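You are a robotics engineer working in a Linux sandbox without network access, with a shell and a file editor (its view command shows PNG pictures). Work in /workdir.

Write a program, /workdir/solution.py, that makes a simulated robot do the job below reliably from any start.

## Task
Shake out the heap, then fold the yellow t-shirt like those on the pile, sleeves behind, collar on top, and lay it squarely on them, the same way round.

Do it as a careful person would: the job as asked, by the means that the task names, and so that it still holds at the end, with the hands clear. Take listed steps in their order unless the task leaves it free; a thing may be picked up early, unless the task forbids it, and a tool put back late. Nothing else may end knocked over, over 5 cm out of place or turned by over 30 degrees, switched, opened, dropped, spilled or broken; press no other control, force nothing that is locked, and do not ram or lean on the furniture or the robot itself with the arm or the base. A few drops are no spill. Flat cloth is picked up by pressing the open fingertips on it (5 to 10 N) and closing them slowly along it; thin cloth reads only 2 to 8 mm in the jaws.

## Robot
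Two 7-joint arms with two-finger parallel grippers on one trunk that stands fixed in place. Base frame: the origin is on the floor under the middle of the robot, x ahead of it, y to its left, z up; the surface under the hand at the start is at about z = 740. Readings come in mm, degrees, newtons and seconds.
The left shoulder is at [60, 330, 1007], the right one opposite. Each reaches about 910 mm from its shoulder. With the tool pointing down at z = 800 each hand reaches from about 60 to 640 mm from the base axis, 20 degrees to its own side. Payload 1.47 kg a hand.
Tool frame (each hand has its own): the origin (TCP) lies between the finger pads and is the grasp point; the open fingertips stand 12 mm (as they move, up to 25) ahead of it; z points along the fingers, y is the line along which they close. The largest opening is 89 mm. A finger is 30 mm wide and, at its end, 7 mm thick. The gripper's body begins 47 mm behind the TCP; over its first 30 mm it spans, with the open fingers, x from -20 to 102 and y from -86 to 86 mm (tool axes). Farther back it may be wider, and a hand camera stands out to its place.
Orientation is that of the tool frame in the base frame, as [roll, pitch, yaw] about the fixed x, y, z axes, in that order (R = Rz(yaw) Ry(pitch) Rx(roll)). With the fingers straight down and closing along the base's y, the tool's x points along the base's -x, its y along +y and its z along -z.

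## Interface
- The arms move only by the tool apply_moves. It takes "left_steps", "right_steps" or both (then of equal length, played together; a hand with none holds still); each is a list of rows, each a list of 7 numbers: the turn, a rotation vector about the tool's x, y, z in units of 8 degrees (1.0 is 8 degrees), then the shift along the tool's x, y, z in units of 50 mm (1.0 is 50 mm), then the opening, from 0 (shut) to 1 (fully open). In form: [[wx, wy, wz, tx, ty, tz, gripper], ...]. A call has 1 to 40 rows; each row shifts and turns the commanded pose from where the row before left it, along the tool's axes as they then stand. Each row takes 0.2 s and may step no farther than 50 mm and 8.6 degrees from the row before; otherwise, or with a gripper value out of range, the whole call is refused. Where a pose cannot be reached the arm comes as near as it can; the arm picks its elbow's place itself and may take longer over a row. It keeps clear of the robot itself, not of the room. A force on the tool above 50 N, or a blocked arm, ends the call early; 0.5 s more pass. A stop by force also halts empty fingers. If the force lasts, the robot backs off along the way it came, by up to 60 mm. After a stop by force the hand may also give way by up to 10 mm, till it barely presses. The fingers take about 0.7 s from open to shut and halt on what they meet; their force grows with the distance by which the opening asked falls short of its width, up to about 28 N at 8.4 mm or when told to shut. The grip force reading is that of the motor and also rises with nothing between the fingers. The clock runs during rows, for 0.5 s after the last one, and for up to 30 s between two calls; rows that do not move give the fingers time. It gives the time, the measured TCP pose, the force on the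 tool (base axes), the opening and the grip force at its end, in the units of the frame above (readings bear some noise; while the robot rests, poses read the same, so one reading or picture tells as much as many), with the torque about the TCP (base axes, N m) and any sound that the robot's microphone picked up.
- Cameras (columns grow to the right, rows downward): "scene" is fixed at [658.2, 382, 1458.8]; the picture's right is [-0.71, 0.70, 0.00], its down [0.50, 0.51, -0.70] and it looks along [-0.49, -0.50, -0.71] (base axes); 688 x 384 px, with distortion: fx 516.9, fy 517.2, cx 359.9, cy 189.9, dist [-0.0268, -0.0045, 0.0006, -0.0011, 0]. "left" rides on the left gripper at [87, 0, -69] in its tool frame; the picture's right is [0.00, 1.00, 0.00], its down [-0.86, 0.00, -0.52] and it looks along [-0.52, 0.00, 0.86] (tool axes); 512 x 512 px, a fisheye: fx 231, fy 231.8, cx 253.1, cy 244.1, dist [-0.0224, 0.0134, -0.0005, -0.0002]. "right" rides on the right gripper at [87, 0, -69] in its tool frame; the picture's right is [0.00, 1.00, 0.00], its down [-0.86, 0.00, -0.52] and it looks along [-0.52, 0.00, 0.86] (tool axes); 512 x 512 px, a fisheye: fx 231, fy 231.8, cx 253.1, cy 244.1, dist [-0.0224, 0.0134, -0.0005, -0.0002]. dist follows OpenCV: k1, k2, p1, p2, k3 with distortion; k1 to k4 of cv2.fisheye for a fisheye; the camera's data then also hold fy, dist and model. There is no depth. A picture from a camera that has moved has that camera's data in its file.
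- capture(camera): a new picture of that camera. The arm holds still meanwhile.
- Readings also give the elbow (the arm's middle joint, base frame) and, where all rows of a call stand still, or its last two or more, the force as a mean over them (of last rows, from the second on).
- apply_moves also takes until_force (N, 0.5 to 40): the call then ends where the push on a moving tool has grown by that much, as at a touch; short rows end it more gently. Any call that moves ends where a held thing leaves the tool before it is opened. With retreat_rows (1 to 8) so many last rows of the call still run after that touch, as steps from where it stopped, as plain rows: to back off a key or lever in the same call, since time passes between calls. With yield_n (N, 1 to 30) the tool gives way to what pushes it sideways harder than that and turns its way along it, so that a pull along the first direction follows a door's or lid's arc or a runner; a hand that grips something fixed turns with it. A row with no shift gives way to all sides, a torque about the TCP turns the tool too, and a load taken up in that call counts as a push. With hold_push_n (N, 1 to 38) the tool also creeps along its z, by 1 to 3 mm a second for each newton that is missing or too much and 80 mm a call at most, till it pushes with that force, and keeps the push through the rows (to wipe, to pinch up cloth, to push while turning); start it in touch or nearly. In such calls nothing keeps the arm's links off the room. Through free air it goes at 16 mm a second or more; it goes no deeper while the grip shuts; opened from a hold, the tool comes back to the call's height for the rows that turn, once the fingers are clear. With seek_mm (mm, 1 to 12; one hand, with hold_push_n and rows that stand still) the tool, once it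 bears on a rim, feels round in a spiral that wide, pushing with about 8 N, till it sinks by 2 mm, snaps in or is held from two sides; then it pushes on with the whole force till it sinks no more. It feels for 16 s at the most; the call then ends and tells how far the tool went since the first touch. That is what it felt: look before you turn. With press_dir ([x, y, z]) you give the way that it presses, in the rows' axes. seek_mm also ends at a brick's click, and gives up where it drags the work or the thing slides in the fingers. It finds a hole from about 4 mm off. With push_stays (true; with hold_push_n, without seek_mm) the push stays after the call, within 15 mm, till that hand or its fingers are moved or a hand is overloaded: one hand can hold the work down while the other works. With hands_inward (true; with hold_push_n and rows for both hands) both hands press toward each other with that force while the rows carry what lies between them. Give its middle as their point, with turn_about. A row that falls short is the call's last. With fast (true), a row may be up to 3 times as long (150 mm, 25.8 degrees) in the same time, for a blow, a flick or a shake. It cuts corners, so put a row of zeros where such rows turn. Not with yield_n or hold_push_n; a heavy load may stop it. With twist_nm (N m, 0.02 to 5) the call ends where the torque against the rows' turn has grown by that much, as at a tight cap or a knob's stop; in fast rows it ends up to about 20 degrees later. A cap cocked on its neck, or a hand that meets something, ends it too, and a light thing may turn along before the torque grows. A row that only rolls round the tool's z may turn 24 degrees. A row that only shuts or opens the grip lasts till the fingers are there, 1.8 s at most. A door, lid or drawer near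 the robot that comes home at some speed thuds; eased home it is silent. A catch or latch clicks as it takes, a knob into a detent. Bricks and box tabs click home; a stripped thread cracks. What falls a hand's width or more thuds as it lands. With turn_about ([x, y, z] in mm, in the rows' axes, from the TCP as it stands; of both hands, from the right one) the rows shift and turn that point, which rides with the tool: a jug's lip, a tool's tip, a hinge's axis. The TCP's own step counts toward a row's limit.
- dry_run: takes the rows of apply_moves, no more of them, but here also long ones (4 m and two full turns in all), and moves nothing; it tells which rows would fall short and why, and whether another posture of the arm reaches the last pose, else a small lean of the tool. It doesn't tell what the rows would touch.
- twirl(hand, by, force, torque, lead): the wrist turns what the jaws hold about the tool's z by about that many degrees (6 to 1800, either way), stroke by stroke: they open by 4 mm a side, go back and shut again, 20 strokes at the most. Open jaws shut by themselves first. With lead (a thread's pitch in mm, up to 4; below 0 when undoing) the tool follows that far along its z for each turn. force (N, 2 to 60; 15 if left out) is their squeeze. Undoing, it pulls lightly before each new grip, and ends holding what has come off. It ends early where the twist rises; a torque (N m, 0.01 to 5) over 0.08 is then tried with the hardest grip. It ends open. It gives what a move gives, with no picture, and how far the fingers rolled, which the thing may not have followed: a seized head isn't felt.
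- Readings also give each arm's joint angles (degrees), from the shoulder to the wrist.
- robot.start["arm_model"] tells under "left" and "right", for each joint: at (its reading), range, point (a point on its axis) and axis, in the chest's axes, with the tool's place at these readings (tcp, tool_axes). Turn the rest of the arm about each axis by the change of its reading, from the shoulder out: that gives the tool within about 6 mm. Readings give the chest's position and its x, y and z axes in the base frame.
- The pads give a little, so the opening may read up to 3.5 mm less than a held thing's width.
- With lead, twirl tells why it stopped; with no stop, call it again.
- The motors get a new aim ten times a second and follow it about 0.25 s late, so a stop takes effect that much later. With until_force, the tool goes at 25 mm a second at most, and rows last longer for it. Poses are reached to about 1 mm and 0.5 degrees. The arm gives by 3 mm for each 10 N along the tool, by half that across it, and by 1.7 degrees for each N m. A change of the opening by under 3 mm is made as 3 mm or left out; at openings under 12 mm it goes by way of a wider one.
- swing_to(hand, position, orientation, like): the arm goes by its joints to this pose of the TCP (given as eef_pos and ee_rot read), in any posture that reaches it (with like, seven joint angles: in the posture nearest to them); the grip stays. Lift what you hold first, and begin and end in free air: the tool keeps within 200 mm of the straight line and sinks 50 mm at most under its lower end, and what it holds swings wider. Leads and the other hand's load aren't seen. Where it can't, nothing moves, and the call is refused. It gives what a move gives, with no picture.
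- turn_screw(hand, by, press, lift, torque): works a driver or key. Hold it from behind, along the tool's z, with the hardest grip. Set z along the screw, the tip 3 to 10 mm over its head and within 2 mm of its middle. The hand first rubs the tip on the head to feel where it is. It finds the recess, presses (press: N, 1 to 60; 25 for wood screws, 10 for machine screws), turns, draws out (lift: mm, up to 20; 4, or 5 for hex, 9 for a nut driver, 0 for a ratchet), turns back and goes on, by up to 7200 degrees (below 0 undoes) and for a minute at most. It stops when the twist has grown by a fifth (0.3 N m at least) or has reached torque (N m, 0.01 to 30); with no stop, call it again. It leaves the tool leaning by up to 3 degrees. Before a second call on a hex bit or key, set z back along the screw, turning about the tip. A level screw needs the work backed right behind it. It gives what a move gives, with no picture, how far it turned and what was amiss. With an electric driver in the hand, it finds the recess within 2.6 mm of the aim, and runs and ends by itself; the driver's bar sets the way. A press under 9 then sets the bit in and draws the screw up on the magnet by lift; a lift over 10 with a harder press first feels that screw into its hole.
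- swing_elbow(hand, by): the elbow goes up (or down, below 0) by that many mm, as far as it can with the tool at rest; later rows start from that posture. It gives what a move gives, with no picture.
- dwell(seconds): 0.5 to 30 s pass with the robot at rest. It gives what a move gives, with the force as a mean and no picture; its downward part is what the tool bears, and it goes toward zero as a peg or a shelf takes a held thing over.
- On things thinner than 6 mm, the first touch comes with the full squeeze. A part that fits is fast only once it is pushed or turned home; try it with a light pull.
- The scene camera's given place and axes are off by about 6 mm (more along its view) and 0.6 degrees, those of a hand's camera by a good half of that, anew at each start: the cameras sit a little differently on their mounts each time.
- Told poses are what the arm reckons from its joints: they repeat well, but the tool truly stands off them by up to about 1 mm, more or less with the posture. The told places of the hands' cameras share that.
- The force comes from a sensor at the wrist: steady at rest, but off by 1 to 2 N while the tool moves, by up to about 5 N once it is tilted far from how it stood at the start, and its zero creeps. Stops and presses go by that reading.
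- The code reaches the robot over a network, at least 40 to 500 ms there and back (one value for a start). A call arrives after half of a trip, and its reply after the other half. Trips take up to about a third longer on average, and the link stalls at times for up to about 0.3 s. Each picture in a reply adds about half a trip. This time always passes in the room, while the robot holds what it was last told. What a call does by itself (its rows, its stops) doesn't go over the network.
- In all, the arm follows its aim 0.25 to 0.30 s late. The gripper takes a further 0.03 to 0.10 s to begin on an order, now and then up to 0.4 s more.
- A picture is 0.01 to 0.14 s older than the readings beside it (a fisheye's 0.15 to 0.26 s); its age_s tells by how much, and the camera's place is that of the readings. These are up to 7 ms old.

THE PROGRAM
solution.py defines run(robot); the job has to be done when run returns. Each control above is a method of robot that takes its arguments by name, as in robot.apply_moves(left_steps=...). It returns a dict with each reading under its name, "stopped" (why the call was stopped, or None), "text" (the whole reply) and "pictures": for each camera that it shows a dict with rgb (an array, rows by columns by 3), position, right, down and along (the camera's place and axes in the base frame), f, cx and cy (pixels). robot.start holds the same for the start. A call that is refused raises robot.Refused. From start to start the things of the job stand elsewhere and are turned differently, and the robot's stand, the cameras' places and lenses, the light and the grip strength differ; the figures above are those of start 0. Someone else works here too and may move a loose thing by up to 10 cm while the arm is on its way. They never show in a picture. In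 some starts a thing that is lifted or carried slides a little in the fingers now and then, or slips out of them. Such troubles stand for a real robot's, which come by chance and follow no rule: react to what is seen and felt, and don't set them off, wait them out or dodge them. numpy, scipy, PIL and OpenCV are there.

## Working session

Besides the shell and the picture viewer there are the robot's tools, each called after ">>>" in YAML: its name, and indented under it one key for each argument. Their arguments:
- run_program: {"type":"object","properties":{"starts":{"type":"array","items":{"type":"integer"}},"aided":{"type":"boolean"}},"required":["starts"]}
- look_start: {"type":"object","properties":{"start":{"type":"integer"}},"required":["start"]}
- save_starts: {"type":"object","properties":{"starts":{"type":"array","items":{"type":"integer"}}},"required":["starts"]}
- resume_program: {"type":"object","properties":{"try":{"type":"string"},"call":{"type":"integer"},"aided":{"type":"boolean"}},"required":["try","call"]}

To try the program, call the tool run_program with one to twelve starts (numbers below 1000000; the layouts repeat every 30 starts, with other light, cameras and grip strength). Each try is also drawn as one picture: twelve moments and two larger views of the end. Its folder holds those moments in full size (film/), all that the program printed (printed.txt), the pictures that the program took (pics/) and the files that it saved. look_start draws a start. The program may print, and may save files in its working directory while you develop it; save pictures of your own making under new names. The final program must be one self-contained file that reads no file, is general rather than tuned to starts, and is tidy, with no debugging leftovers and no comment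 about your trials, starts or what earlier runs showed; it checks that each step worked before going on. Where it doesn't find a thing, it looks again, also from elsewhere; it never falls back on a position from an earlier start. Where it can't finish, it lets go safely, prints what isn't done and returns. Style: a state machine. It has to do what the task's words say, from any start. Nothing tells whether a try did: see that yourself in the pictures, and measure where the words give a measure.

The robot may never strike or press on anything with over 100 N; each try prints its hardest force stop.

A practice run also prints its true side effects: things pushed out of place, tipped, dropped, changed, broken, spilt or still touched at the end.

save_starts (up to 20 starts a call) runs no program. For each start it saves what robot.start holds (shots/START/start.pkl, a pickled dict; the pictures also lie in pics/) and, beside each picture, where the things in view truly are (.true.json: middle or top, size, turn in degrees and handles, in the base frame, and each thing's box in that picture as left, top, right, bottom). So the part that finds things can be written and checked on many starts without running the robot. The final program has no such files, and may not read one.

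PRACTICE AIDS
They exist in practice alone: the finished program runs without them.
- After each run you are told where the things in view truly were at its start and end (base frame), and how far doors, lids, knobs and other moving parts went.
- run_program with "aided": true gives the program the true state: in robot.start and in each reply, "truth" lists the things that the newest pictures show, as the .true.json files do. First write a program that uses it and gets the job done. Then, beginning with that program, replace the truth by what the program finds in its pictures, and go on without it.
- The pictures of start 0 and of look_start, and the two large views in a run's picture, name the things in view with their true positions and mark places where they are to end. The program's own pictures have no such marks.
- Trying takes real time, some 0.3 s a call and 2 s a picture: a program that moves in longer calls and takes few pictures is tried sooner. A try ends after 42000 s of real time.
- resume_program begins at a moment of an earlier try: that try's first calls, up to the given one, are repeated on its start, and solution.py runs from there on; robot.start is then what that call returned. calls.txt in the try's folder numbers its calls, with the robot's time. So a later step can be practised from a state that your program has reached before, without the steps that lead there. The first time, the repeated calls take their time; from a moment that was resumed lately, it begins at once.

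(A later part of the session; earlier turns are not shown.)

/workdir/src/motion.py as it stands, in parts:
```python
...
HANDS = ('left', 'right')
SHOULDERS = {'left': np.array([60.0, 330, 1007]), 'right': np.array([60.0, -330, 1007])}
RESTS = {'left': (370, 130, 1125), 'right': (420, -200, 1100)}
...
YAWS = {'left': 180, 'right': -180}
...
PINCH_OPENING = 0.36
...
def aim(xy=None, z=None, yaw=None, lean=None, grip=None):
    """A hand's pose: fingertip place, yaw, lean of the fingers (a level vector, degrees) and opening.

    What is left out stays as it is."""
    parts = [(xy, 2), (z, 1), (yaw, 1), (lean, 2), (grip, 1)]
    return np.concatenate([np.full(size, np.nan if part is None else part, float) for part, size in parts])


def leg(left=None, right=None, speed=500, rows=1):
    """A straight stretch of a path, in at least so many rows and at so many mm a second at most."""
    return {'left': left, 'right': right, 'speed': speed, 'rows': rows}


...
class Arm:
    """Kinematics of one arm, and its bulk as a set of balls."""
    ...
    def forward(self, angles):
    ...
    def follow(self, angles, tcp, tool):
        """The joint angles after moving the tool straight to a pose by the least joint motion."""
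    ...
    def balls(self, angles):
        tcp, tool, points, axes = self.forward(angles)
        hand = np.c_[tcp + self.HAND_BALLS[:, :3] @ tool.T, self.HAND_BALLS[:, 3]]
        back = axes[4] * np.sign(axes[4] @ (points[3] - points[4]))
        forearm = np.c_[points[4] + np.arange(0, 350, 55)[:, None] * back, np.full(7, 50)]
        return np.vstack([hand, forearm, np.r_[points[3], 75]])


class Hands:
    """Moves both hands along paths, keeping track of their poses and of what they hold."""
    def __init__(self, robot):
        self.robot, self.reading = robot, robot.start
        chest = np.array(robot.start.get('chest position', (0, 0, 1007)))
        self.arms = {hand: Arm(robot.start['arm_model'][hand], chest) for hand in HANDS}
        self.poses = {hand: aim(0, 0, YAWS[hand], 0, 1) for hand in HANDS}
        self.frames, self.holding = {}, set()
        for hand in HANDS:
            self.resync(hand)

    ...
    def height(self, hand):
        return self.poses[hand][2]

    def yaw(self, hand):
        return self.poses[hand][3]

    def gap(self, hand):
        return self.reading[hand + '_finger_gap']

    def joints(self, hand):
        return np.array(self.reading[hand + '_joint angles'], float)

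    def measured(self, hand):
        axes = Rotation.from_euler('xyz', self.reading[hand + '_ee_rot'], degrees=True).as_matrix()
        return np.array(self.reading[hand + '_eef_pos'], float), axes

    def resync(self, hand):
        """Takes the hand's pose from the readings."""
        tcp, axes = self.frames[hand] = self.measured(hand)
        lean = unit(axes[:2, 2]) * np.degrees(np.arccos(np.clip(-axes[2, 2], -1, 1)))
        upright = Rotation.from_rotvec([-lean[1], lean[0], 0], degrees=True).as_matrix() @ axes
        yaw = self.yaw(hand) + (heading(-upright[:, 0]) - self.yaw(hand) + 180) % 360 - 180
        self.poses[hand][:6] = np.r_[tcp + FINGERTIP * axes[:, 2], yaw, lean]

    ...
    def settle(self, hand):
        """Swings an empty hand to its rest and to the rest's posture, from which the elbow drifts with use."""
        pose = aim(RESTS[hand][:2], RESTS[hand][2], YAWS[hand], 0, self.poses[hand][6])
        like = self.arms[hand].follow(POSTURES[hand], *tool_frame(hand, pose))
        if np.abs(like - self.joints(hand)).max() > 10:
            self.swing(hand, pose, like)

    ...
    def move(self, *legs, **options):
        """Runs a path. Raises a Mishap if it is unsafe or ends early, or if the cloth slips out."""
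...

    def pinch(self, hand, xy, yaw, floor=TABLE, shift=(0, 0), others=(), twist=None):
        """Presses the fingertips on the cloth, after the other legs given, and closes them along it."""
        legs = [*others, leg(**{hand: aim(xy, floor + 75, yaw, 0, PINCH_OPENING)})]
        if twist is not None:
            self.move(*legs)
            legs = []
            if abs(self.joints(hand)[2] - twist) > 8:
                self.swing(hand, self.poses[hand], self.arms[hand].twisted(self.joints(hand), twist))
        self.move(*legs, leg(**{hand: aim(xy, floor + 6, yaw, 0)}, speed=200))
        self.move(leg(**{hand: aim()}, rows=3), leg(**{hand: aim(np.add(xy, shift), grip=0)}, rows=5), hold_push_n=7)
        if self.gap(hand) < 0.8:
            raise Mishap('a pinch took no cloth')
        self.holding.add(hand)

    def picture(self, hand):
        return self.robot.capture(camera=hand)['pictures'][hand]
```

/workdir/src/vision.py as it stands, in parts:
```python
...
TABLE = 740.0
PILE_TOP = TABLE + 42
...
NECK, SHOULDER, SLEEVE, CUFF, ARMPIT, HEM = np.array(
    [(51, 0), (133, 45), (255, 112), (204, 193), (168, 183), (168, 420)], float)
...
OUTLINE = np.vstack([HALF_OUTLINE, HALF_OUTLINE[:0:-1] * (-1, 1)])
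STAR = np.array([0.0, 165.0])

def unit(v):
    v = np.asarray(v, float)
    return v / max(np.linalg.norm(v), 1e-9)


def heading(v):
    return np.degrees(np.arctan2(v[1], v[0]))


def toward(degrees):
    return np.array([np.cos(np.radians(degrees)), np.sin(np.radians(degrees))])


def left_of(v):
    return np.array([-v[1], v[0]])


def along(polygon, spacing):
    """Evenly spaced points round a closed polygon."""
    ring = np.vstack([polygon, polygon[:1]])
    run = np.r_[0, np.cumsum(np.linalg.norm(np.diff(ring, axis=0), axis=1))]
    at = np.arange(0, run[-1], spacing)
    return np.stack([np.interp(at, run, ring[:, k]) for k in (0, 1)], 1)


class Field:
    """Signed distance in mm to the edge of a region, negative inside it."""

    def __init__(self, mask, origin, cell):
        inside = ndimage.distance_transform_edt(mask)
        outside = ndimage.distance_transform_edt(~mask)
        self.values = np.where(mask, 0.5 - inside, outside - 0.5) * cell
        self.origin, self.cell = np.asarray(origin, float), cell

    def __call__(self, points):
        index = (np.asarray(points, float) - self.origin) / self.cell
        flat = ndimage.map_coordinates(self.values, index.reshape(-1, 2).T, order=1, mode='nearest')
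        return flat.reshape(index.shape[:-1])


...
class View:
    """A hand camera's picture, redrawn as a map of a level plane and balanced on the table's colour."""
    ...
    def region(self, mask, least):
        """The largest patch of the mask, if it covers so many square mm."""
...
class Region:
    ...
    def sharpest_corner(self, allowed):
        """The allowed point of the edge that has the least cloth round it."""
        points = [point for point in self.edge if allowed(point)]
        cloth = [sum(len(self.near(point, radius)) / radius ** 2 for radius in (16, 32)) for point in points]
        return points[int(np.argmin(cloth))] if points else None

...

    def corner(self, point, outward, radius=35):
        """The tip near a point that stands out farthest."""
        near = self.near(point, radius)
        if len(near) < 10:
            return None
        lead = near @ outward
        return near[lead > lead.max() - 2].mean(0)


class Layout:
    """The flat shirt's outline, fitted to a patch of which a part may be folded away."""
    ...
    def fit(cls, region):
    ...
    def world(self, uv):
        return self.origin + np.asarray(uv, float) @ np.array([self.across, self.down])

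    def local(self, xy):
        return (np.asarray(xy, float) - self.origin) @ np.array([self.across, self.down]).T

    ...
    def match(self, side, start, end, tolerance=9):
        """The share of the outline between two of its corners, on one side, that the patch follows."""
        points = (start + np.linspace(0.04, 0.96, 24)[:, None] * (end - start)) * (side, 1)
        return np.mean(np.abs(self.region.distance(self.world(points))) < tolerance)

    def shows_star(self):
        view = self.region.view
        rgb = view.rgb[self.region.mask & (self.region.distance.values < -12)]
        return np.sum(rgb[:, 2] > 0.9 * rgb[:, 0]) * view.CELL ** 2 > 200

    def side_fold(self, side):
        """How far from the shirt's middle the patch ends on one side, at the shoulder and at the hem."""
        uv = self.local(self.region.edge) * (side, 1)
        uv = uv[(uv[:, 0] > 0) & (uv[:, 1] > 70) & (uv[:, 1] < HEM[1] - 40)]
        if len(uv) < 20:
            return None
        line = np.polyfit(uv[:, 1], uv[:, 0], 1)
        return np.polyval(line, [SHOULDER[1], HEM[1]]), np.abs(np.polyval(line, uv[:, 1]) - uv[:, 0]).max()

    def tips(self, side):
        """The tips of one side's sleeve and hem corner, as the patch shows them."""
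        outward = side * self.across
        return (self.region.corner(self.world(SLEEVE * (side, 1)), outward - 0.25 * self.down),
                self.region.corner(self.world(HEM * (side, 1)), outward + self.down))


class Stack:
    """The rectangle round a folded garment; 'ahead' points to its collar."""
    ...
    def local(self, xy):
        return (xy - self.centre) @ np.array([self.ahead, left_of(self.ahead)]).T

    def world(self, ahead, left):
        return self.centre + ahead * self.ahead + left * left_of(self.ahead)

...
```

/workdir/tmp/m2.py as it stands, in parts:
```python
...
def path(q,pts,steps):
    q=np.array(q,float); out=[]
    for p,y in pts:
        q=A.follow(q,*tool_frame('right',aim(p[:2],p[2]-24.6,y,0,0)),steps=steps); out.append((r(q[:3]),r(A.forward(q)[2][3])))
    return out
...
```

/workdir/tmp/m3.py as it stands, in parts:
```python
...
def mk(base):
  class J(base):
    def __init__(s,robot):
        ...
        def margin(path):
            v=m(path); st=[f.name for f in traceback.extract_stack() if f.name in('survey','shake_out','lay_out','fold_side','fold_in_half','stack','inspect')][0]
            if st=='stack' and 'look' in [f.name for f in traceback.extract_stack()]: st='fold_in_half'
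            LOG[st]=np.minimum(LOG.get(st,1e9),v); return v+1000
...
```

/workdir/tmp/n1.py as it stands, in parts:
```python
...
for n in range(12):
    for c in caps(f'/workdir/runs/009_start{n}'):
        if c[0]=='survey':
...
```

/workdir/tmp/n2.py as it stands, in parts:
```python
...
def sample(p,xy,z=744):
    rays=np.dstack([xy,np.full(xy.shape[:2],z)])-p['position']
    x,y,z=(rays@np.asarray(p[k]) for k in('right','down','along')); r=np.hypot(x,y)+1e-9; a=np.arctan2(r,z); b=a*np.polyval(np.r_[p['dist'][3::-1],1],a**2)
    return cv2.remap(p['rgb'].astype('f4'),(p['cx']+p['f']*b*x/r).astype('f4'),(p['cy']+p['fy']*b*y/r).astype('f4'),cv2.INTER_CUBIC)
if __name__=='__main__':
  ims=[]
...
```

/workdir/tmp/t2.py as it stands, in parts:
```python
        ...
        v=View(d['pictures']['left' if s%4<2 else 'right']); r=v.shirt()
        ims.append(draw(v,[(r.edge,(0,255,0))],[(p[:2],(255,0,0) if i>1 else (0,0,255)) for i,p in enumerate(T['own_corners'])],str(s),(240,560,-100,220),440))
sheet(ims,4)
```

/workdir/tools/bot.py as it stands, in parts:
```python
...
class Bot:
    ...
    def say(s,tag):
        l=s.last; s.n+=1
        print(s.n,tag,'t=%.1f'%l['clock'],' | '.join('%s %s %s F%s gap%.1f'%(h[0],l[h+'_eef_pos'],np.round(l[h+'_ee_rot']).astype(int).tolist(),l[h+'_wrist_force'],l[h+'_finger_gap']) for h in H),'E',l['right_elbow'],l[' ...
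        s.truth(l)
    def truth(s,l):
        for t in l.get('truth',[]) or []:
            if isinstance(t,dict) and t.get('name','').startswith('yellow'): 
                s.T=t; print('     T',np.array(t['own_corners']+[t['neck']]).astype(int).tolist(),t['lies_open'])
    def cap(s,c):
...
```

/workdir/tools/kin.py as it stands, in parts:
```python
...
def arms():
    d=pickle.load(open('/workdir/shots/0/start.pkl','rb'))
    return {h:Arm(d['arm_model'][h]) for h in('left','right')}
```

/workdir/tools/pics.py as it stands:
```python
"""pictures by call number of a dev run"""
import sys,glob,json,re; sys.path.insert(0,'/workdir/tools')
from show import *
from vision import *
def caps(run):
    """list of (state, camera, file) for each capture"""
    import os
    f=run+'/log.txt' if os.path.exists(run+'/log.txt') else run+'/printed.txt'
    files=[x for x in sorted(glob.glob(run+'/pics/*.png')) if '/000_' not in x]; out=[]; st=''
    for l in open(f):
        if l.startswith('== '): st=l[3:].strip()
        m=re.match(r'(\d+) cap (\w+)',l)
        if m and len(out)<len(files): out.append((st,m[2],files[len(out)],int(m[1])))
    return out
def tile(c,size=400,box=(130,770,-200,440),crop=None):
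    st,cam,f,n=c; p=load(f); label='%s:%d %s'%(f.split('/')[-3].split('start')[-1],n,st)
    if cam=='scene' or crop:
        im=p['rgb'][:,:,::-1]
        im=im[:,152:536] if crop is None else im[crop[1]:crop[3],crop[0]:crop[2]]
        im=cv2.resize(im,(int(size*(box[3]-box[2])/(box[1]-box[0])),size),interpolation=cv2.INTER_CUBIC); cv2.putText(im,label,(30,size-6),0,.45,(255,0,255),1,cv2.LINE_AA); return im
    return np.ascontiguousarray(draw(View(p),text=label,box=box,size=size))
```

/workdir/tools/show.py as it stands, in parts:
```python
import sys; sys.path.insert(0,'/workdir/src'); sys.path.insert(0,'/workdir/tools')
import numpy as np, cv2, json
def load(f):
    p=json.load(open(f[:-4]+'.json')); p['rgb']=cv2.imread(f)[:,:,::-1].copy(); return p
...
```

View /workdir/tmp/a.png

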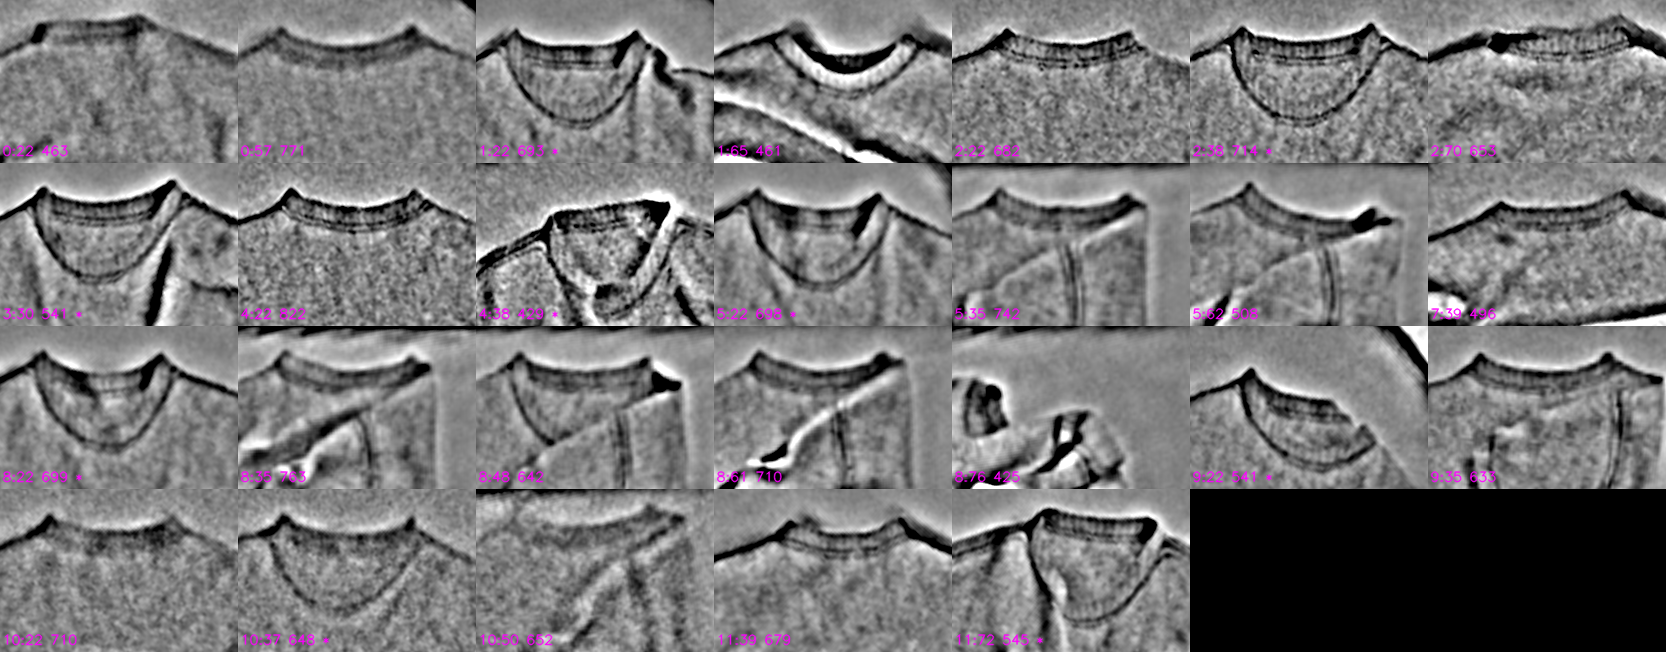

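```bash
cd /workdir && cat > tmp/n3.py <<'E'
import sys,pickle; sys.path.insert(0,'/workdir/tools')
from pics import *
def neckline(view,pose,side):
    a=toward(pose[2]); axes=np.array([a,left_of(a)])
    light=np.log(view.rgb[...,:2].sum(-1)+0.02)
    t=np.radians(np.linspace(-5,65,24))
    arc=np.c_[side*61*np.sin(t),3+75*np.cos(t)]; normal=np.c_[side*np.sin(t),np.cos(t)]
    shifts=np.moveaxis(np.mgrid[-10:11:2,-10:11:2],0,-1).reshape(-1,1,2)
    def at(off):
        xy=pose[:2]+(arc+shifts+off*normal)@axes
        i=(xy-view.ORIGIN)/view.CELL
        return ndimage.map_coordinates(light,i.reshape(-1,2).T,order=1).reshape(i.shape[:2])
    depth=np.minimum(at(-5),at(5))-at(0)
    return np.percentile(depth,30,axis=1).max()
for n,c,pose,score,star,m in pickle.load(open('/workdir/tmp/surveys.pkl','rb')):
    if max(m)<0.7 or score<420: continue
    V=View(load(c[2])); print(n,c[3],int(score),'*'*int(star),np.round(m,1),[round(1000*neckline(V,pose,s)) for s in (1,-1)])
E
python tmp/n3.py
```

```text
0 22 463  [0.7 0.9] [-7, 2]
0 57 771  [0.8 1. ] [-2, -5]
1 22 693 * [0.1 1. ] [-23, 34]
1 65 461  [1.  0.5] [-21, -19]
2 22 682  [0.7 1. ] [1, -7]
2 38 714 * [1. 1.] [46, 45]
2 70 653  [1.  0.6] [-10, -14]
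3 30 541 * [0.9 1. ] [-48, 19]
4 22 822  [0.9 1. ] [-11, -3]
4 38 429 * [1. 0.] [-4, -19]
5 22 698 * [0.2 1. ] [-14, 30]
5 35 742  [0.  0.7] [-8, -13]
5 62 508  [0.  0.9] [-9, -8]
7 39 496  [1. 0.] [-14, -10]
8 22 699 * [0.3 1. ] [-9, 29]
8 35 763  [0. 1.] [-3, -24]
8 48 642  [0. 1.] [-2, 14]
8 61 710  [0. 1.] [-13, -20]
8 76 425  [0.  0.8] [-6, -39]
9 22 541 * [0.  0.7] [-2, 39]
9 35 633  [0.2 1. ] [-13, -27]
10 22 710  [0.8 1. ] [-5, -8]
10 37 648 * [0.  0.7] [4, 33]
10 50 652  [0.2 1. ] [-13, -10]
11 39 679  [1.  0.5] [-16, -12]
11 72 545 * [1.  0.9] [48, -31]
```

```bash
cd /workdir && mkdir -p old && cp -r src old/src_b009 && grep -n -B3 MISHAP runs/009_start3/printed.txt runs/009_start7/printed.txt | cut -c1-200 && python - <<'E'
s=open('src/vision.py').read()
old=s[s.index("    def shows_star(self):"):s.index("    def side_fold")]
new='''    def shows_front(self):
        """Whether the star or the front's deep neckline is in sight."""
        view = self.region.view
        rgb = view.rgb[self.region.mask & (self.region.distance.values < -12)]
        star = np.sum(rgb[:, 2] > 0.9 * rgb[:, 0]) * view.CELL ** 2 > 200
        return star or max(self.neckline(side) for side in (1, -1)) > 0.008

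    def neckline(self, side):
        """How much darker the cloth is along one half of the front's neckline than beside it."""
        view = self.region.view
        light = np.log(view.rgb[..., :2].sum(-1) + 0.02)
        angles = np.radians(np.linspace(-5, 65, 24))
        normals = np.c_[side * np.sin(angles), np.cos(angles)]
        arcs = normals * NECKLINE + np.moveaxis(np.mgrid[-10:11:2, -8:15:2], 0, -1).reshape(-1, 1, 2)
        inner, seam, outer = (sample(light, (self.world(arcs + off * normals) - view.ORIGIN) / view.CELL)
                              for off in (-5, 0, 5))
        return np.percentile(np.minimum(inner, outer) - seam, 30, axis=1).max()

'''
s=s.replace(old,new)
s=s.replace("STAR = np.array([0.0, 165.0])","NECKLINE = np.array([61.0, 75.0])")
s=s.replace('''class Field:
''','''def sample(grid, index):
    values = ndimage.map_coordinates(grid, index.reshape(-1, 2).T, order=1, mode='nearest')
    return values.reshape(index.shape[:-1])


class Field:
''')
s=s.replace('''        index = (np.asarray(points, float) - self.origin) / self.cell
        flat = ndimage.map_coordinates(self.values, index.reshape(-1, 2).T, order=1, mode='nearest')
        return flat.reshape(index.shape[:-1])
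''','''        return sample(self.values, (np.asarray(points, float) - self.origin) / self.cell)
''')
s=s.replace('''    def corner(self, point''','''    def rim(self, point, outward, reach=40):
        """Where a line through a point near the edge leaves the patch."""
        points = point + np.arange(reach, -reach, -1)[:, None] * outward
        inside = self.distance(points) < 0
        return points[np.argmax(inside)] if inside.any() else point

    def corner(self, point''')
open('src/vision.py','w').write(s)

s=open('src/motion.py').read()
s=s.replace("def pinch(self, hand, xy, yaw, floor=TABLE, shift=(0, 0), others=(), twist=None):","def pinch(self, hand, xy, yaw, floor=TABLE, shift=(0, 0), others=(), twist=None, opening=PINCH_OPENING):")
s=s.replace("aim(xy, floor + 75, yaw, 0, PINCH_OPENING)","aim(xy, floor + 75, yaw, 0, opening)")
open('src/motion.py','w').write(s)
E
cat > src/job.py <<'E'
from collections import namedtuple
import numpy as np
from vision import *
from motion import *

FOLDED_LENGTH, FOLDED_WIDTH = 226.0, 186.0
CREASE = FOLDED_WIDTH / 2 + 3
FOLDING_X = 372.0
OPT = dict(hang=(190, -130), slide=20, opening=0.36, inset=15, landing=16, lean=30, apex=0.65, half_apex=0.55,
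           t1=12, t2=28, edge=13, top=16, trail=0)

Grip = namedtuple('Grip', 'xy closing')


def yaw_for(closing, preferred):
    """The yaw nearest the preferred one at which the fingers close along a line."""
    return preferred + (heading(closing) - preferred) % 180 - 90


def wrapped(degrees):
    return (degrees + 180) % 360 - 180


def mirrored(point, line):
    """A point's mirror image in the line through two points."""
    normal = left_of(unit(line[1] - line[0]))
    return point - 2 * ((point - line[0]) @ normal) * normal


def in_reach(hand, point):
    return 205 < np.linalg.norm(point - SHOULDERS[hand][:2]) < 700 and point[0] > 200


class Job:
    """The state machine. Each state is a method that returns the next state."""

    def __init__(self, robot):
        self.hands = Hands(robot)
        self.shirt = self.layout = self.pile = self.side = self.grips = None
        self.creased = self.flap_on_top = False

    def run(self):
        state = self.start
        while state:
            try:
                state = state()
            except Mishap as mishap:
                print(f'{state.__name__}: {mishap}')
                state = self.recover

    def start(self):
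        for hand in ('right', 'left'):
            self.hands.settle(hand)
        self.pile = self.find_pile()
        return self.survey

    def recover(self):
        hands = self.hands
        self.flap_on_top = False
        for hand in HANDS:
            hands.resync(hand)
        if hands.holding:
            drop = max(hands.height(hand) for hand in hands.holding) - TABLE - 40
            middle = np.mean([hands.xy(hand) for hand in hands.holding], axis=0)
            hands.move(leg(**{hand: aim(z=hands.height(hand) + 60) for hand in HANDS}))
            idle = {hand: self.rest(hand) for hand in HANDS if hand not in hands.holding}
            if 'left' in idle:
                idle['left'][1] = 400
            if idle:
                hands.move(leg(**idle))
            shift = np.array([360, 100]) - middle
            hands.move(leg(**{hand: aim(hands.xy(hand) + shift, max(hands.height(hand) - drop - 60, TABLE + 30), lean=0)
                              for hand in hands.holding}, speed=300))
        self.let_go()
        return self.survey

    def let_go(self):
        self.hands.move(leg(aim(grip=0.3), aim(grip=0.3), rows=2))

    @staticmethod
    def rest(hand):
        return aim(RESTS[hand][:2], RESTS[hand][2], YAWS[hand], 0, PINCH_OPENING)

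    def withdraw(self):
        """Takes the empty hands up and back to their rests."""
        hands = self.hands
        up = {hand: aim(z=max(hands.height(hand), TABLE + 130)) for hand in HANDS}
        rising = [leg(**up, speed=300)] if min(map(hands.height, HANDS)) < TABLE + 129 else []
        hands.move(*rising, leg(self.rest('left'), self.rest('right'), speed=600))
        for hand in HANDS:
            hands.settle(hand)

    def look(self):
        self.withdraw()
        self.shirt = View(self.hands.picture('left')).shirt()
        return self.shirt

    def find_pile(self):
        green = View(self.hands.picture('right'), PILE_TOP - 12).green()
        return Stack(green)

    def pile_edge(self):
        """How far the pile reaches to the left."""
        return max(self.pile.world(end * 115, 110)[1] for end in (1, -1))

    def survey(self):
        """Looks at the shirt and picks the step that suits how it lies."""
        self.layout = Layout.fit(self.look())
        for self.side in (1, -1):
            if self.flap_on_top and self.half_folded():
                return self.fold_side
            self.grips = self.side_grips()
            if self.grips:
                return self.turn_over
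        return self.shake_out

    def half_folded(self):
        """Whether the shirt lies flat on its front with the other side folded in."""
        layout, side = self.layout, self.side
        fold = layout.side_fold(-side)
        edges = [(side, NECK, SLEEVE), (side, SLEEVE, CUFF), (side, ARMPIT, HEM), (side, HEM, HEM * (-0.4, 1))]
        return (fold is not None and not layout.shows_front() and min(layout.match(*edge, 12) for edge in edges) > 0.6
                and np.abs(fold[0] - FOLDED_WIDTH / 2).max() < 22 and fold[1] < 12)

    def side_grips(self):
        """Where the hands can take one side: on its crease where it lies flat, else by a corner."""
        layout, shirt, side = self.layout, self.shirt, self.side
        shoulder = layout.match(side, NECK, SLEEVE, 11) > 0.65 and layout.match(side, SLEEVE, CUFF, 14) > 0.55
        hem = layout.match(side, HEM, HEM * (0, 1), 11) > 0.65 and layout.match(side, ARMPIT, HEM, 16) > 0.55
        if layout.score < 430 or not (shoulder or hem):
            return None

        def on_crease(v, outward):
            return Grip(shirt.rim(layout.world((side * CREASE, v)), outward) - 17 * outward, layout.across)

        def at_corner(uv, radius):
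            expected = layout.world(uv * (side, 1))
            tip = shirt.sharpest_corner(lambda point: np.linalg.norm(point - expected) < radius)
            return None if tip is None else Grip(tip + 17 * shirt.inward(tip), shirt.inward(tip))

        self.creased = shoulder and hem
        grips = {'right': on_crease(25, -layout.down) if shoulder else at_corner(SLEEVE, 75),
                 'left': on_crease(HEM[1], layout.down) if self.creased else at_corner(HEM, 45) or at_corner(HEM, 100)}
        if all(grips[hand] and in_reach(hand, grips[hand].xy) for hand in HANDS):
            between = grips['left'].xy - grips['right'].xy
            if np.linalg.norm(between) > 200 and abs(wrapped(heading(between) - 90)) < 105:
                return grips
        return None

    def shake(self, depth):
        """Legs that shake what the hands hold, twice."""
        hands = self.hands
        strokes = [leg(**{hand: aim(z=hands.height(hand) - down) for hand in hands.holding}, speed=720)
                   for down in (depth, depth, 0, 0)]
        return strokes * 2

    def stretch(self, longest):
        """Parts the hands till the cloth between them is taut. Gives the span for a slight pull."""
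        hands = self.hands
        between = hands.xy('left') - hands.xy('right')
        more = max(longest - np.linalg.norm(between), 10) / 2 * unit(between)
        hands.move(leg(aim(hands.xy('left') + more), aim(hands.xy('right') - more), 25), until_force=2.5)
        return np.linalg.norm(hands.xy('left') - hands.xy('right')) - 10

    def shake_out(self):
        """Hangs the shirt from one corner, takes the corner farthest from it, and spreads it between the two."""
        hands, layout, shirt = self.hands, self.layout, self.shirt
        self.flap_on_top = False
        sleeves = [layout.tips(side)[0] for side in (1, -1) if layout.score > 400
                   and min(layout.match(side, SHOULDER, SLEEVE), layout.match(side, SLEEVE, CUFF)) > 0.6]
        sleeves = [tip for tip in sleeves if tip is not None and in_reach('right', tip)]
        if sleeves:
            tip = sleeves[0]
        else:
            hands.move(leg(left=aim(np.clip(shirt.centre - (87, 0), (280, 20), (480, 250)))))
            shirt = View(hands.picture('left')).shirt()
            tip = shirt.sharpest_corner(lambda point: in_reach('right', point))
        inward = shirt.inward(tip)
        hands.pinch('right', tip + 16 * inward, yaw_for(inward, -150), others=[leg(left=aim((340, 440), 1150))])
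        start, end = OPT['hang']
        hands.move(leg(right=aim(z=975), speed=300), leg(right=aim((460, start), 1270, -180, 0), speed=400),
                   leg(right=aim(), rows=2))
        hands.move(*self.shake(100))
        hands.move(leg(right=aim((400, end), 835), speed=220), leg(left=aim((380, 230), 1010)))

        shirt = View(hands.picture('left')).shirt()
        far = shirt.edge[np.argmax(np.linalg.norm(shirt.edge - hands.xy('right'), axis=1))]
        inward = unit(shirt.inward(far) + unit(hands.xy('right') - far))
        hands.pinch('left', far + 15 * inward, yaw_for(inward, 180))
        middle = np.clip(self.pile_edge() + 255, 95, 120)

        def pair(x, z, span, speed):
            half = span / 2 * toward(83)
            return leg(aim((x, middle) + half, z, 173, 0), aim((x, middle) - half, z, -187, 0), speed)

        span = np.linalg.norm(hands.xy('left') - hands.xy('right')) + 15
        hands.move(leg(aim(z=885), aim(z=885), 300), pair(480, 1135, min(span, 470), 350))
        span = self.stretch(505)
        hands.move(pair(480, 1135, span, 100), *self.shake(85), pair(620, 1075, span, 250), pair(600, 1015, span, 200),
                   pair(355, 805, span, 225), pair(275, 762, span, 150))
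        self.let_go()
        return self.survey

    def turn_over(self):
        """Hangs the shirt from one side and draws it onto the table, with that side's flap on top."""
        hands, grips = self.hands, self.grips
        collar = np.array([FOLDING_X, np.clip(self.pile_edge() + 15, -110, -80)])
        flat = {hand: collar + self.layout.local(grips[hand].xy) * (-self.side, 1) for hand in HANDS}
        between = flat['left'] - flat['right']
        turn = wrapped(heading(between) - heading(grips['left'].xy - grips['right'].xy))
        for hand, preferred in (('left', 130), ('right', -130)):
            hands.pinch(hand, grips[hand].xy, yaw_for(grips[hand].closing, preferred - turn))
        yaws = {hand: hands.yaw(hand) + turn for hand in HANDS}
        down = toward(-np.clip((flat['right'][1] - collar[1] - 45) / 7, 0, 12))
        depth = (collar + SLEEVE - flat['right']) @ down

        def hanging(lift, back, speed):
            """The right hand so high, and so far back from where it would hold the shirt flat."""
            poses = {}
            for hand in HANDS:
                lower = (flat[hand] - flat['right']) @ down * min(1, lift / 250)
                xy = flat[hand] + (back - lower) * down
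                poses[hand] = aim((max(xy[0], 250), xy[1]), TABLE + lift - lower, yaws[hand], 0)
            return leg(**poses, speed=speed)

        hands.move(leg(aim(z=TABLE + 150), aim(z=TABLE + 150), 250), hanging(depth + 45, 240, 300))
        if not self.creased:
            rise = hands.height('left') - hands.height('right')
            span = np.hypot(self.stretch(np.linalg.norm(between) + 70) + 3, rise)
            flat['left'] = flat['right'] + span * unit(between)
        hands.move(hanging(depth + 45, 240, 100), *self.shake(45))
        self.snapshot()
        slide = OPT['slide']
        hands.move(hanging(depth + 35, depth + slide + 15, 200), hanging(depth, depth + slide, 100),
                   hanging(70, 65, 200), hanging(14, 0, 110))
        self.let_go()
        self.flap_on_top = self.creased and self.side == 1
        return self.survey

    def snapshot(self):
        pass

    def take_edge(self, hand, edge, inward, preferred, inset=15, opening=PINCH_OPENING, **options):
        """Pinches an edge: the inner finger stays where it lands and the outer one gathers the edge to it."""
        self.hands.pinch(hand, edge + inset * inward, yaw_for(inward, preferred), shift=40 * opening * inward,
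                         opening=opening, **options)

    def fold_over(self, line, landing, apex, leans):
        """Carries the held edge over a crease, lays it down on the other side and slides the fingers off it."""
        hands = self.hands
        starts = {hand: hands.xy(hand) for hand in HANDS}
        ways = {hand: mirrored(starts[hand], line) - starts[hand] for hand in HANDS}
        onward = unit(ways['left'])
        short = 6 + 0.4 * (landing - 6)
        path = []
        for share, rise in ((0.15, 0.5), (0.5, 1), (0.8, 0.5), (1, 0)):
            path.append(leg(**{hand: aim(starts[hand] + share * (ways[hand] - short * onward),
                                         TABLE + share * landing + rise * apex * np.linalg.norm(ways[hand]) / 2,
                                         lean=leans[hand][0] + share * np.subtract(*leans[hand][::-1]))
                               for hand in HANDS}, speed=160 if rise else 110))
        hands.move(*path)
        self.snapshot()
        hands.move(leg(aim(grip=0.22), aim(grip=0.22)),
                   leg(**{hand: aim(hands.xy(hand) + 35 * onward, TABLE + landing + 12) for hand in HANDS}, speed=70))

    def fold_side(self):
        """Folds the second side in, so that the strip gets the pile's width."""
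        layout, shirt, side = self.layout, self.shirt, self.side
        self.flap_on_top = False
        second = FOLDED_WIDTH / 2 + 0.6 * (FOLDED_WIDTH / 2 - layout.side_fold(-side)[0])
        line = layout.world(np.c_[side * second, [SHOULDER[1], HEM[1]]])
        outward = side * layout.across
        sleeve, hem = layout.tips(side)
        options = dict(inset=OPT['inset'], opening=OPT['opening'])
        self.take_edge('left', shirt.rim(hem - 16 * layout.down, outward), -outward, 90, **options)
        self.take_edge('right', shirt.rim(sleeve + 7 * layout.down, outward), -outward, -90, **options)
        self.fold_over(line, OPT['landing'], OPT['apex'], {hand: (np.zeros(2), OPT['lean'] * outward) for hand in HANDS})
        return self.fold_in_half

    def fold_in_half(self):
        """Brings the hem over onto the shoulders."""
        hands = self.hands
        strip = Stack(self.look(), -self.layout.down)
        ahead, far = strip.ahead, left_of(strip.ahead)
        off = strip.width / 2 - 22
        edges = {hand: self.shirt.rim(strip.world(-strip.length / 2, side * off), -ahead)
                 for hand, side in zip(HANDS, (1, -1))}
        away = -30 * ahead
        self.take_edge('right', edges['right'], ahead, 0, twist=OPT['t1'],
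                       others=[leg(left=aim((480, 400), 1150), right=aim((350, 0), 980, -90))])
        self.take_edge('left', edges['left'], ahead, 180, others=[leg(right=aim(z=TABLE + 10, lean=away), rows=3)])
        top = strip.local(self.shirt.edge)[:, 0].max()
        line = np.array([strip.world(top - FOLDED_LENGTH, left) for left in (90, -90)])
        self.fold_over(line, 30, OPT['half_apex'],
                       {'right': (away, -25 * ahead), 'left': (np.zeros(2), -20 * ahead - 16 * far)})
        return self.stack

    def stack(self):
        """Lifts the folded shirt by its fold and draws it onto the pile, collar on top."""
        hands = self.hands
        bundle = Stack(self.look(), -self.layout.down)
        pile = self.pile = self.find_pile()
        ahead, far = bundle.ahead, left_of(bundle.ahead)
        off = bundle.width / 2 - 19
        edges = {hand: self.shirt.rim(bundle.world(-bundle.length / 2, side * off), -ahead)
                 for hand, side in zip(HANDS, (-1, 1))}
        hands.pinch('right', edges['right'] + OPT['edge'] * ahead, yaw_for(ahead, -180), TABLE + 10, twist=OPT['t2'],
                    others=[leg(left=aim((370, 380)))])
        hands.pinch('left', edges['left'] + OPT['edge'] * ahead, yaw_for(ahead, 180), TABLE + 10,
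                    others=[leg(right=aim(z=TABLE + 20, lean=-22 * ahead - 18 * far), rows=3)])
        hang = bundle.length - 8
        goals = {hand: pile.world(6 - pile.length / 2, side * off) for hand, side in zip(HANDS, (1, -1))}
        middle, arm = (hands.xy('left') + hands.xy('right')) / 2, (hands.xy('left') - hands.xy('right')) / 2
        turn = wrapped(heading(pile.ahead) + 90 - heading(arm))
        lifted = {hand: hands.poses[hand].copy() for hand in HANDS}
        lean = np.clip((-385 - goals['right'][1]) * 0.3, -8, 24)
        leans = {'right': -lean * left_of(pile.ahead), 'left': -(lean + 20) * left_of(pile.ahead)}

        def over(back, lift, speed):
            return leg(**{hand: aim(goals[hand] + back * pile.ahead, PILE_TOP + lift, lifted[hand][3] + turn,
                                    leans[hand]) for hand in HANDS}, speed=speed)

        path = [leg(**{hand: aim(hands.xy(hand) + 0.35 * hang * ahead, TABLE + 0.7 * hang) for hand in HANDS}, speed=200)]
        start, goal = middle + 0.6 * hang * ahead, sum(goals.values()) / 2 + (hang + 15) * pile.ahead
        for share in np.linspace(0, 1, 7):
            centre = start + share * (goal - start)
            offset = np.linalg.norm(arm) * toward(heading(arm) + share * turn)
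            path.append(leg(**{hand: aim(centre + sign * offset, PILE_TOP + hang + 30, lifted[hand][3] + share * turn,
                                         lifted[hand][4:6] + share * (leans[hand] - lifted[hand][4:6]))
                               for hand, sign in zip(HANDS, (1, -1))}, speed=220))
        hands.move(*path)
        self.snapshot()
        hands.move(over(hang + OPT['trail'], hang, 100), over(55, 65, 140), over(0, OPT['top'], 80))
        self.let_go()
        return self.inspect

    def inspect(self):
        self.withdraw()
        return None


def run(robot):
    Job(robot).run()
E
cat > src/dev.py <<'E'
import os, sys, time, traceback, functools
sys.path.insert(0,'/workdir/src')
import numpy as np
import job, motion, vision
from job import *
LOG=[None]
def log(*a):
    if LOG[0] is None: print(*a)
    else: print(*a,file=LOG[0],flush=True)
def r(a,n=0): return np.round(np.asarray(a,float),n).astype(int if n==0 else float).tolist()
class Stop(Exception): pass
class Spy:
    def __init__(s,robot,limit): s.r=robot; s.start=robot.start; s.Refused=robot.Refused; s.n=0; s.limit=limit; s.note=''
    def __getattr__(s,name):
        def f(**kw):
            l=getattr(s.r,name)(**kw); s.n+=1; s.last=l
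            if name=='capture':
                log(s.n,'cap',kw['camera'])
                for t in l.get('truth') or []:
                    if isinstance(t,dict) and t.get('name','').startswith('yellow') and 'own_corners' in t:
                        log('     T',r(t['own_corners']+[t['neck']]),t['lies_open'],t['top_z'])
            else:
                n=len(kw.get('left_steps') or kw.get('right_steps') or [])
                log(s.n,name[:2]+str(n),'t=%.1f'%l['clock'],'|'.join('%s%s F%s g%.1f'%(h[0],r(l[h+'_eef_pos']),r(l[h+'_wrist_force']),l[h+'_finger_gap']) for h in HANDS).replace(', ',','),s.note,(l['stopped'] or '')[:50],'REACH' if 'out of reach' in l['text'] else ''); s.note=''
            if l.get('clock',0)>s.limit: raise Stop()
            return l
        return f
class DevJob(Job):
    def __init__(s,robot):
        super().__init__(robot); s.spy=robot; s.states=[]
        m=s.hands.margin
        def margin(path):
            v=m(path); robot.note='m'+str(r(v)).replace(', ',',')
            if (v-(12,12,5)).min()<0:
                H=s.hands; q={h:H.joints(h) for h in HANDS}; best=(1e9,); jb=(1e9,); wb=(1e9,)
                for i in range(1,len(next(iter(path.values())))):
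                    for h in path:
                        q[h]=H.arms[h].follow(q[h],*path[h][i][1:]); jb=min(jb,(np.min((q[h]-H.arms[h].limits.T)*[[1],[-1]]),i,h,r(q[h])))
                    L,R=(H.arms[h].balls(q[h]) for h in HANDS); d=np.linalg.norm(L[:,None,:3]-R[:,:3],axis=2)-L[:,None,3]-R[:,3]
                    a,b=np.unravel_index(d.argmin(),d.shape); best=min(best,(d.min(),i,int(a),int(b),r(L[a]),r(R[b])))
                    wb=min(wb,(min(np.min(R[:,1]-R[:,3]),R[-1,1]-100),i,int(np.argmin(R[:,1]-R[:,3])),r(R[-1,:3]),r(q['right'])))
                log('   MARGIN',r(v),best[1:] if v[0]<12 else '',wb[1:] if v[1]<12 else '',jb[1:] if v[2]<5 else '')
            return v+OPT.get('lax',(15,0,0))
        s.hands.margin=margin
    def snapshot(s):
        if OPT.get('snap',1): s.spy.capture(camera='scene')
    def run(s,state='start'):
        state=getattr(s,state); fails=0
        while state:
            log('==',state.__name__); s.states.append(''.join(w[0] for w in state.__name__.split('_')) if '_' in state.__name__ else state.__name__[:3])
            try: state=state()
            except Mishap as e:
                log('MISHAP',e); state=s.recover; fails+=1
                if fails>4: return
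    def survey(s):
        nxt=super().survey(); L=s.layout
        log('   fit',round(L.score),'area',round(s.shirt.area/100),r(L.pose),'front',L.shows_front(),[[r(10*L.match(sd,a,b,11)) for a,b in((NECK,SLEEVE),(SLEEVE,CUFF),(ARMPIT,HEM),(HEM,HEM*(0,1)))] for sd in(1,-1)],'folds',[(r(f[0]),r(f[1])) if f else None for f in (L.side_fold(1),L.side_fold(-1))],'side',s.side,'creased',s.creased)
        return nxt
    def inspect(s):
        s.withdraw()
        y=View(s.hands.picture('right'),PILE_TOP+10).shirt(); B=Stack(y,s.pile.ahead)
        t=('RESULT off',r(s.pile.local(B.centre)),'turn',r(heading(B.ahead)-heading(s.pile.ahead)),'size',r([B.length,B.width]),'pile',r([s.pile.length,s.pile.width]))
        log('  ',*t); s.states.append(' '.join(map(str,t)))
        s.spy.capture(camera='scene')
def go(robot,cls=DevJob,limit=220,state='start',file=False,**opt):
    if file: LOG[0]=open('log.txt','w')
    OPT.update(opt); log(OPT); J=cls(Spy(robot,limit))
    try: J.run(state)
    except Stop: J.states.append('TIME')
    except Exception: log(traceback.format_exc()); J.states.append(traceback.format_exc()[-200:])
    print(*[x for x in J.states if x!='sur'])
E
cat > tools/mock.py <<'E'
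import sys,pickle,json; sys.path.insert(0,'/workdir/src'); sys.path.insert(0,'/workdir/tools')
from dev import *; from show import load
piles={p[0]:p[1:] for p in json.load(open('/workdir/tmp/piles.json'))}
real=View.__init__
def init(s,p,height=TABLE+2):
    s.front=p.get('front')
    if 'polys' not in p: return real(s,p,height)
    s.xy=np.moveaxis(np.indices(s.SHAPE),0,-1)*s.CELL+s.ORIGIN; s.seen=np.ones(s.SHAPE,bool); s.rgb=np.ones(s.SHAPE+(3,),'f4')
    for P,c in p['polys']: cv2.fillPoly(s.rgb,[np.round((np.array(P)-s.ORIGIN)/s.CELL)[:,::-1].astype('i4')],c)
View.__init__=init
Layout.shows_front=lambda s: bool(s.region.view.front)
Y=(.7,.55,.2); G=(.3,.46,.32)
def folded(c,a):
    a=np.array(a); return c+np.array([(111,51),(92,0),(111,-51),(90,-92),(-111,-92),(-111,92),(90,92)])@np.array([a,left_of(a)])
def clipped(c,lo,hi):
    P=along(OUTLINE,2); P=P[(P[:,0]>lo)&(P[:,0]<hi)]; return c+P
def dstate(L,Rr,S=False):
    a,b=SLEEVE*(-1,1),(SLEEVE if S else HEM); P=along(OUTLINE,2); e=unit(b-a); n=left_of(e)*(1 if S else -1)
    P=P[(P-a)@n>-1]; E=unit(L-Rr); N=-left_of(E)
    return Rr-15*E+((P-a)@e)[:,None]*E+((P-a)@n)[:,None]*N
class Mock:
    class Refused(Exception): pass
    def __init__(s,n,S=False):
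        s.start=pickle.load(open(f'/workdir/shots/{n}/start.pkl','rb')); s.n=n; s.t=0; s.S=S
        s.A={h:Arm(s.start['arm_model'][h],np.array([0,0,1007])) for h in HANDS}
        s.q={h:np.array(s.start[h+'_joint angles']) for h in HANDS}; s.c={h:s.A[h].forward(s.q[h])[:2] for h in HANDS}; s.g={h:1 for h in HANDS}
        s.phase=0; s.job=None; s.low=1e9; s.released={}
    def reply(s):
        d=dict(clock=s.t,stopped=None,text='')
        for h in HANDS:
            p,R,P,_=s.A[h].forward(s.q[h])
            d.update({h+'_eef_pos':p,h+'_ee_rot':Rotation.from_matrix(R).as_euler('xyz',True),h+'_wrist_force':[0],h+'_finger_gap':max(3.5,89*s.g[h]),h+'_joint angles':s.q[h]})
        return d
    def swing_to(s,hand,position,orientation,like):
        s.q[hand]=np.array(like); s.c[hand]=s.A[hand].forward(s.q[hand])[:2]; s.t+=1.8; return s.reply()
    def apply_moves(s,fast=False,hold_push_n=None,until_force=None,**k):
        for h in HANDS:
            rows=k.get(h+'_steps'); 
            if not rows: continue
            if until_force and len(rows)<9: rows=rows[:2]
            assert len(rows)<=40; n=len(rows); p,R=s.c[h]; m=3 if fast else 1
            if hold_push_n: p=p-(0,0,4)
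            for w in np.array(rows):
                assert np.linalg.norm(w[:3])*8<=8.6*m and np.linalg.norm(w[3:6])<=m and 0<=w[6]<=1,w
                if s.g[h]==0 and w[6]>0: s.released[h]=p[:2]
                p=p+R@w[3:6]*50; R=R@Rotation.from_rotvec(w[:3]*8,degrees=True).as_matrix(); s.q[h]=s.A[h].follow(s.q[h],p,R); s.g[h]=w[6]
                e=np.linalg.norm(s.A[h].forward(s.q[h])[0]-p)
                if e>1: log('   IK',h,e)
            s.c[h]=(p,R)
        s.t+=n*.2+.8; return s.reply()
    def capture(s,camera):
        R='/workdir/runs/'; x,y,hd=piles[s.n]; pile=(folded(np.array([x,y]),toward(hd)),G)
        edge=max((np.array([x,y])+e*115*toward(hd)+110*toward(hd+90))[1] for e in(1,-1)); c=np.array([FOLDING_X,np.clip(edge+15,-110,-80)])
        names=[f.name for f in traceback.extract_stack()]
        heap=R+'009_start%d/pics/009_left.png'%(s.n%2)
        if camera=='scene': p=None
        elif 'find_pile' in names: p=dict(polys=[pile])
        elif 'shake_out' in names: p=load(heap) if s.g['right']>0 else dict(polys=[([(400,-130),(520,170),(470,250),(380,150)],Y)])
        elif 'survey' in names:
            s.phase+=1
            p=load(heap) if s.phase==1 else dict(polys=[(dstate(s.released['left'],s.released['right'],s.S),Y)]) if s.phase==2 else dict(polys=[(clipped(c,-93,300),Y)],front=s.phase==3)
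        elif 'fold_in_half' in names: p=dict(polys=[(clipped(c,-93,93),Y)])
        elif 'stack' in names: p=dict(polys=[(folded(c+(0,111),(0,-1)),Y)])
        else: p=dict(polys=[(pile[0],Y)])
        return dict(s.reply(),pictures={camera:p})
if __name__=='__main__':
    o=eval('dict(%s)'%(sys.argv[2] if len(sys.argv)>2 else ''))
    go(Mock(int(sys.argv[1]),o.get('S')),**o)
E
python tools/mock.py 5 "lax=999,snap=0,limit=400" | cut -c1-190 | sed 's/ F\[0\]//g'
```

```text
runs/009_start3/printed.txt-16-8 ap6 t=15.1 l[340,160,771] F[0,0,2] g31.9|r[421,-200,1124] F[0,0,0] g32.5 m[193,98,23]  
runs/009_start3/printed.txt-17-9 ap8 t=18.7 l[342,159,770] F[0,-1,6] g0.8|r[421,-200,1124] F[0,0,0] g32.5 m[301,98,23]  
runs/009_start3/printed.txt-18-10 ap8 t=21.2 l[448,132,1286] F[0,0,-1] g0.3|r[420,-200,1124] F[0,0,0] g32.5 m[223,98,25]  
runs/009_start3/printed.txt:19:MISHAP the cloth slipped out of a hand
--
runs/009_start7/printed.txt-84-58 ap6 t=146.0 l[384,-128,770] F[0,0,3] g32.0|r[419,-198,1125] F[0,0,0] g31.7 m[16,89,65]  
runs/009_start7/printed.txt-85-59 ap8 t=150.0 l[384,-128,769] F[1,0,6] g2.6|r[419,-198,1125] F[0,0,0] g31.7 m[61,89,75]  
runs/009_start7/printed.txt-86-   MARGIN [-25, 89, 58] (4, 8, 6, [385, -129, 1247, 48], [419, -180, 1255, 40])  
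runs/009_start7/printed.txt:87:MISHAP the arms have no room for a move
{'hang': (190, -130), 'slide': 20, 'opening': 0.36, 'inset': 15, 'landing': 16, 'lean': 30, 'apex': 0.65, 'half_apex': 0.55, 't1': 12, 't2': 28, 'edge': 13, 'top': 16, 'trail': 0, 'lax': 999
== start
1 sw0 t=1.8 l[473,349,1014] g89.0|r[420,-200,1125] g89.0   
2 sw0 t=3.6 l[370,130,1150] g89.0|r[420,-200,1125] g89.0   
3 cap right
== survey
4 ap1 t=4.6 l[370,130,1150] g32.0|r[420,-200,1125] g32.0 m[215,98,72]  
Traceback (most recent call last):
  File "/workdir/src/dev.py", line 68, in go
    try: J.run(state)
         ~~~~~^^^^^^^
  File "/workdir/src/dev.py", line 51, in run
    try: state=state()
               ~~~~~^^
  File "/workdir/src/dev.py", line 56, in survey
    nxt=super().survey(); L=s.layout
  File "/workdir/src/job.py", line 108, in survey
    self.layout = Layout.fit(self.look())
                             ~~~~~~~~~^^
  File "/workdir/src/job.py", line 95, in look
    self.shirt = View(self.hands.picture('left')).shirt()
                      ~~~~~~~~~~~~~~~~~~^^^^^^^^
  File "/workdir/src/motion.py", line 242, in picture
    return self.robot.capture(camera=hand)['pictures'][hand]
           ~~~~~~~~~~~~~~~~~~^^^^^^^^^^^^^
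  File "/workdir/src/dev.py", line 16, in f
    l=getattr(s.r,name)(**kw); s.n+=1; s.last=l
  File "/workdir/tools/mock.py", line 61, in capture
    p=load(heap) if s.phase==1 else dict(polys=[(dstate(s.released['left'],s.released['right'],s.S),Y)]) if s.phase==2 else dict(polys=[(clipped(c,-93,300),Y)],front=s.phase==3)
      ~~~~^^^^^^
  File "/workdir/tools/show.py", line 4, in load
    p=json.load(open(f[:-4]+'.json')); p['rgb']=cv2.imread(f)[:,:,::-1].copy(); return p
                ~~~~^^^^^^^^^^^^^^^^
FileNotFoundError: [Errno 2] No such file or directory: '/workdir/runs/009_start1/pics/009_left.json'

sta '.json')); p['rgb']=cv2.imread(f)[:,:,::-1].copy(); return p
                ~~~~^^^^^^^^^^^^^^^^
FileNotFoundError: [Errno 2] No such file or directory: '/workdir/runs/009_start1/pics/009_left.json'
```

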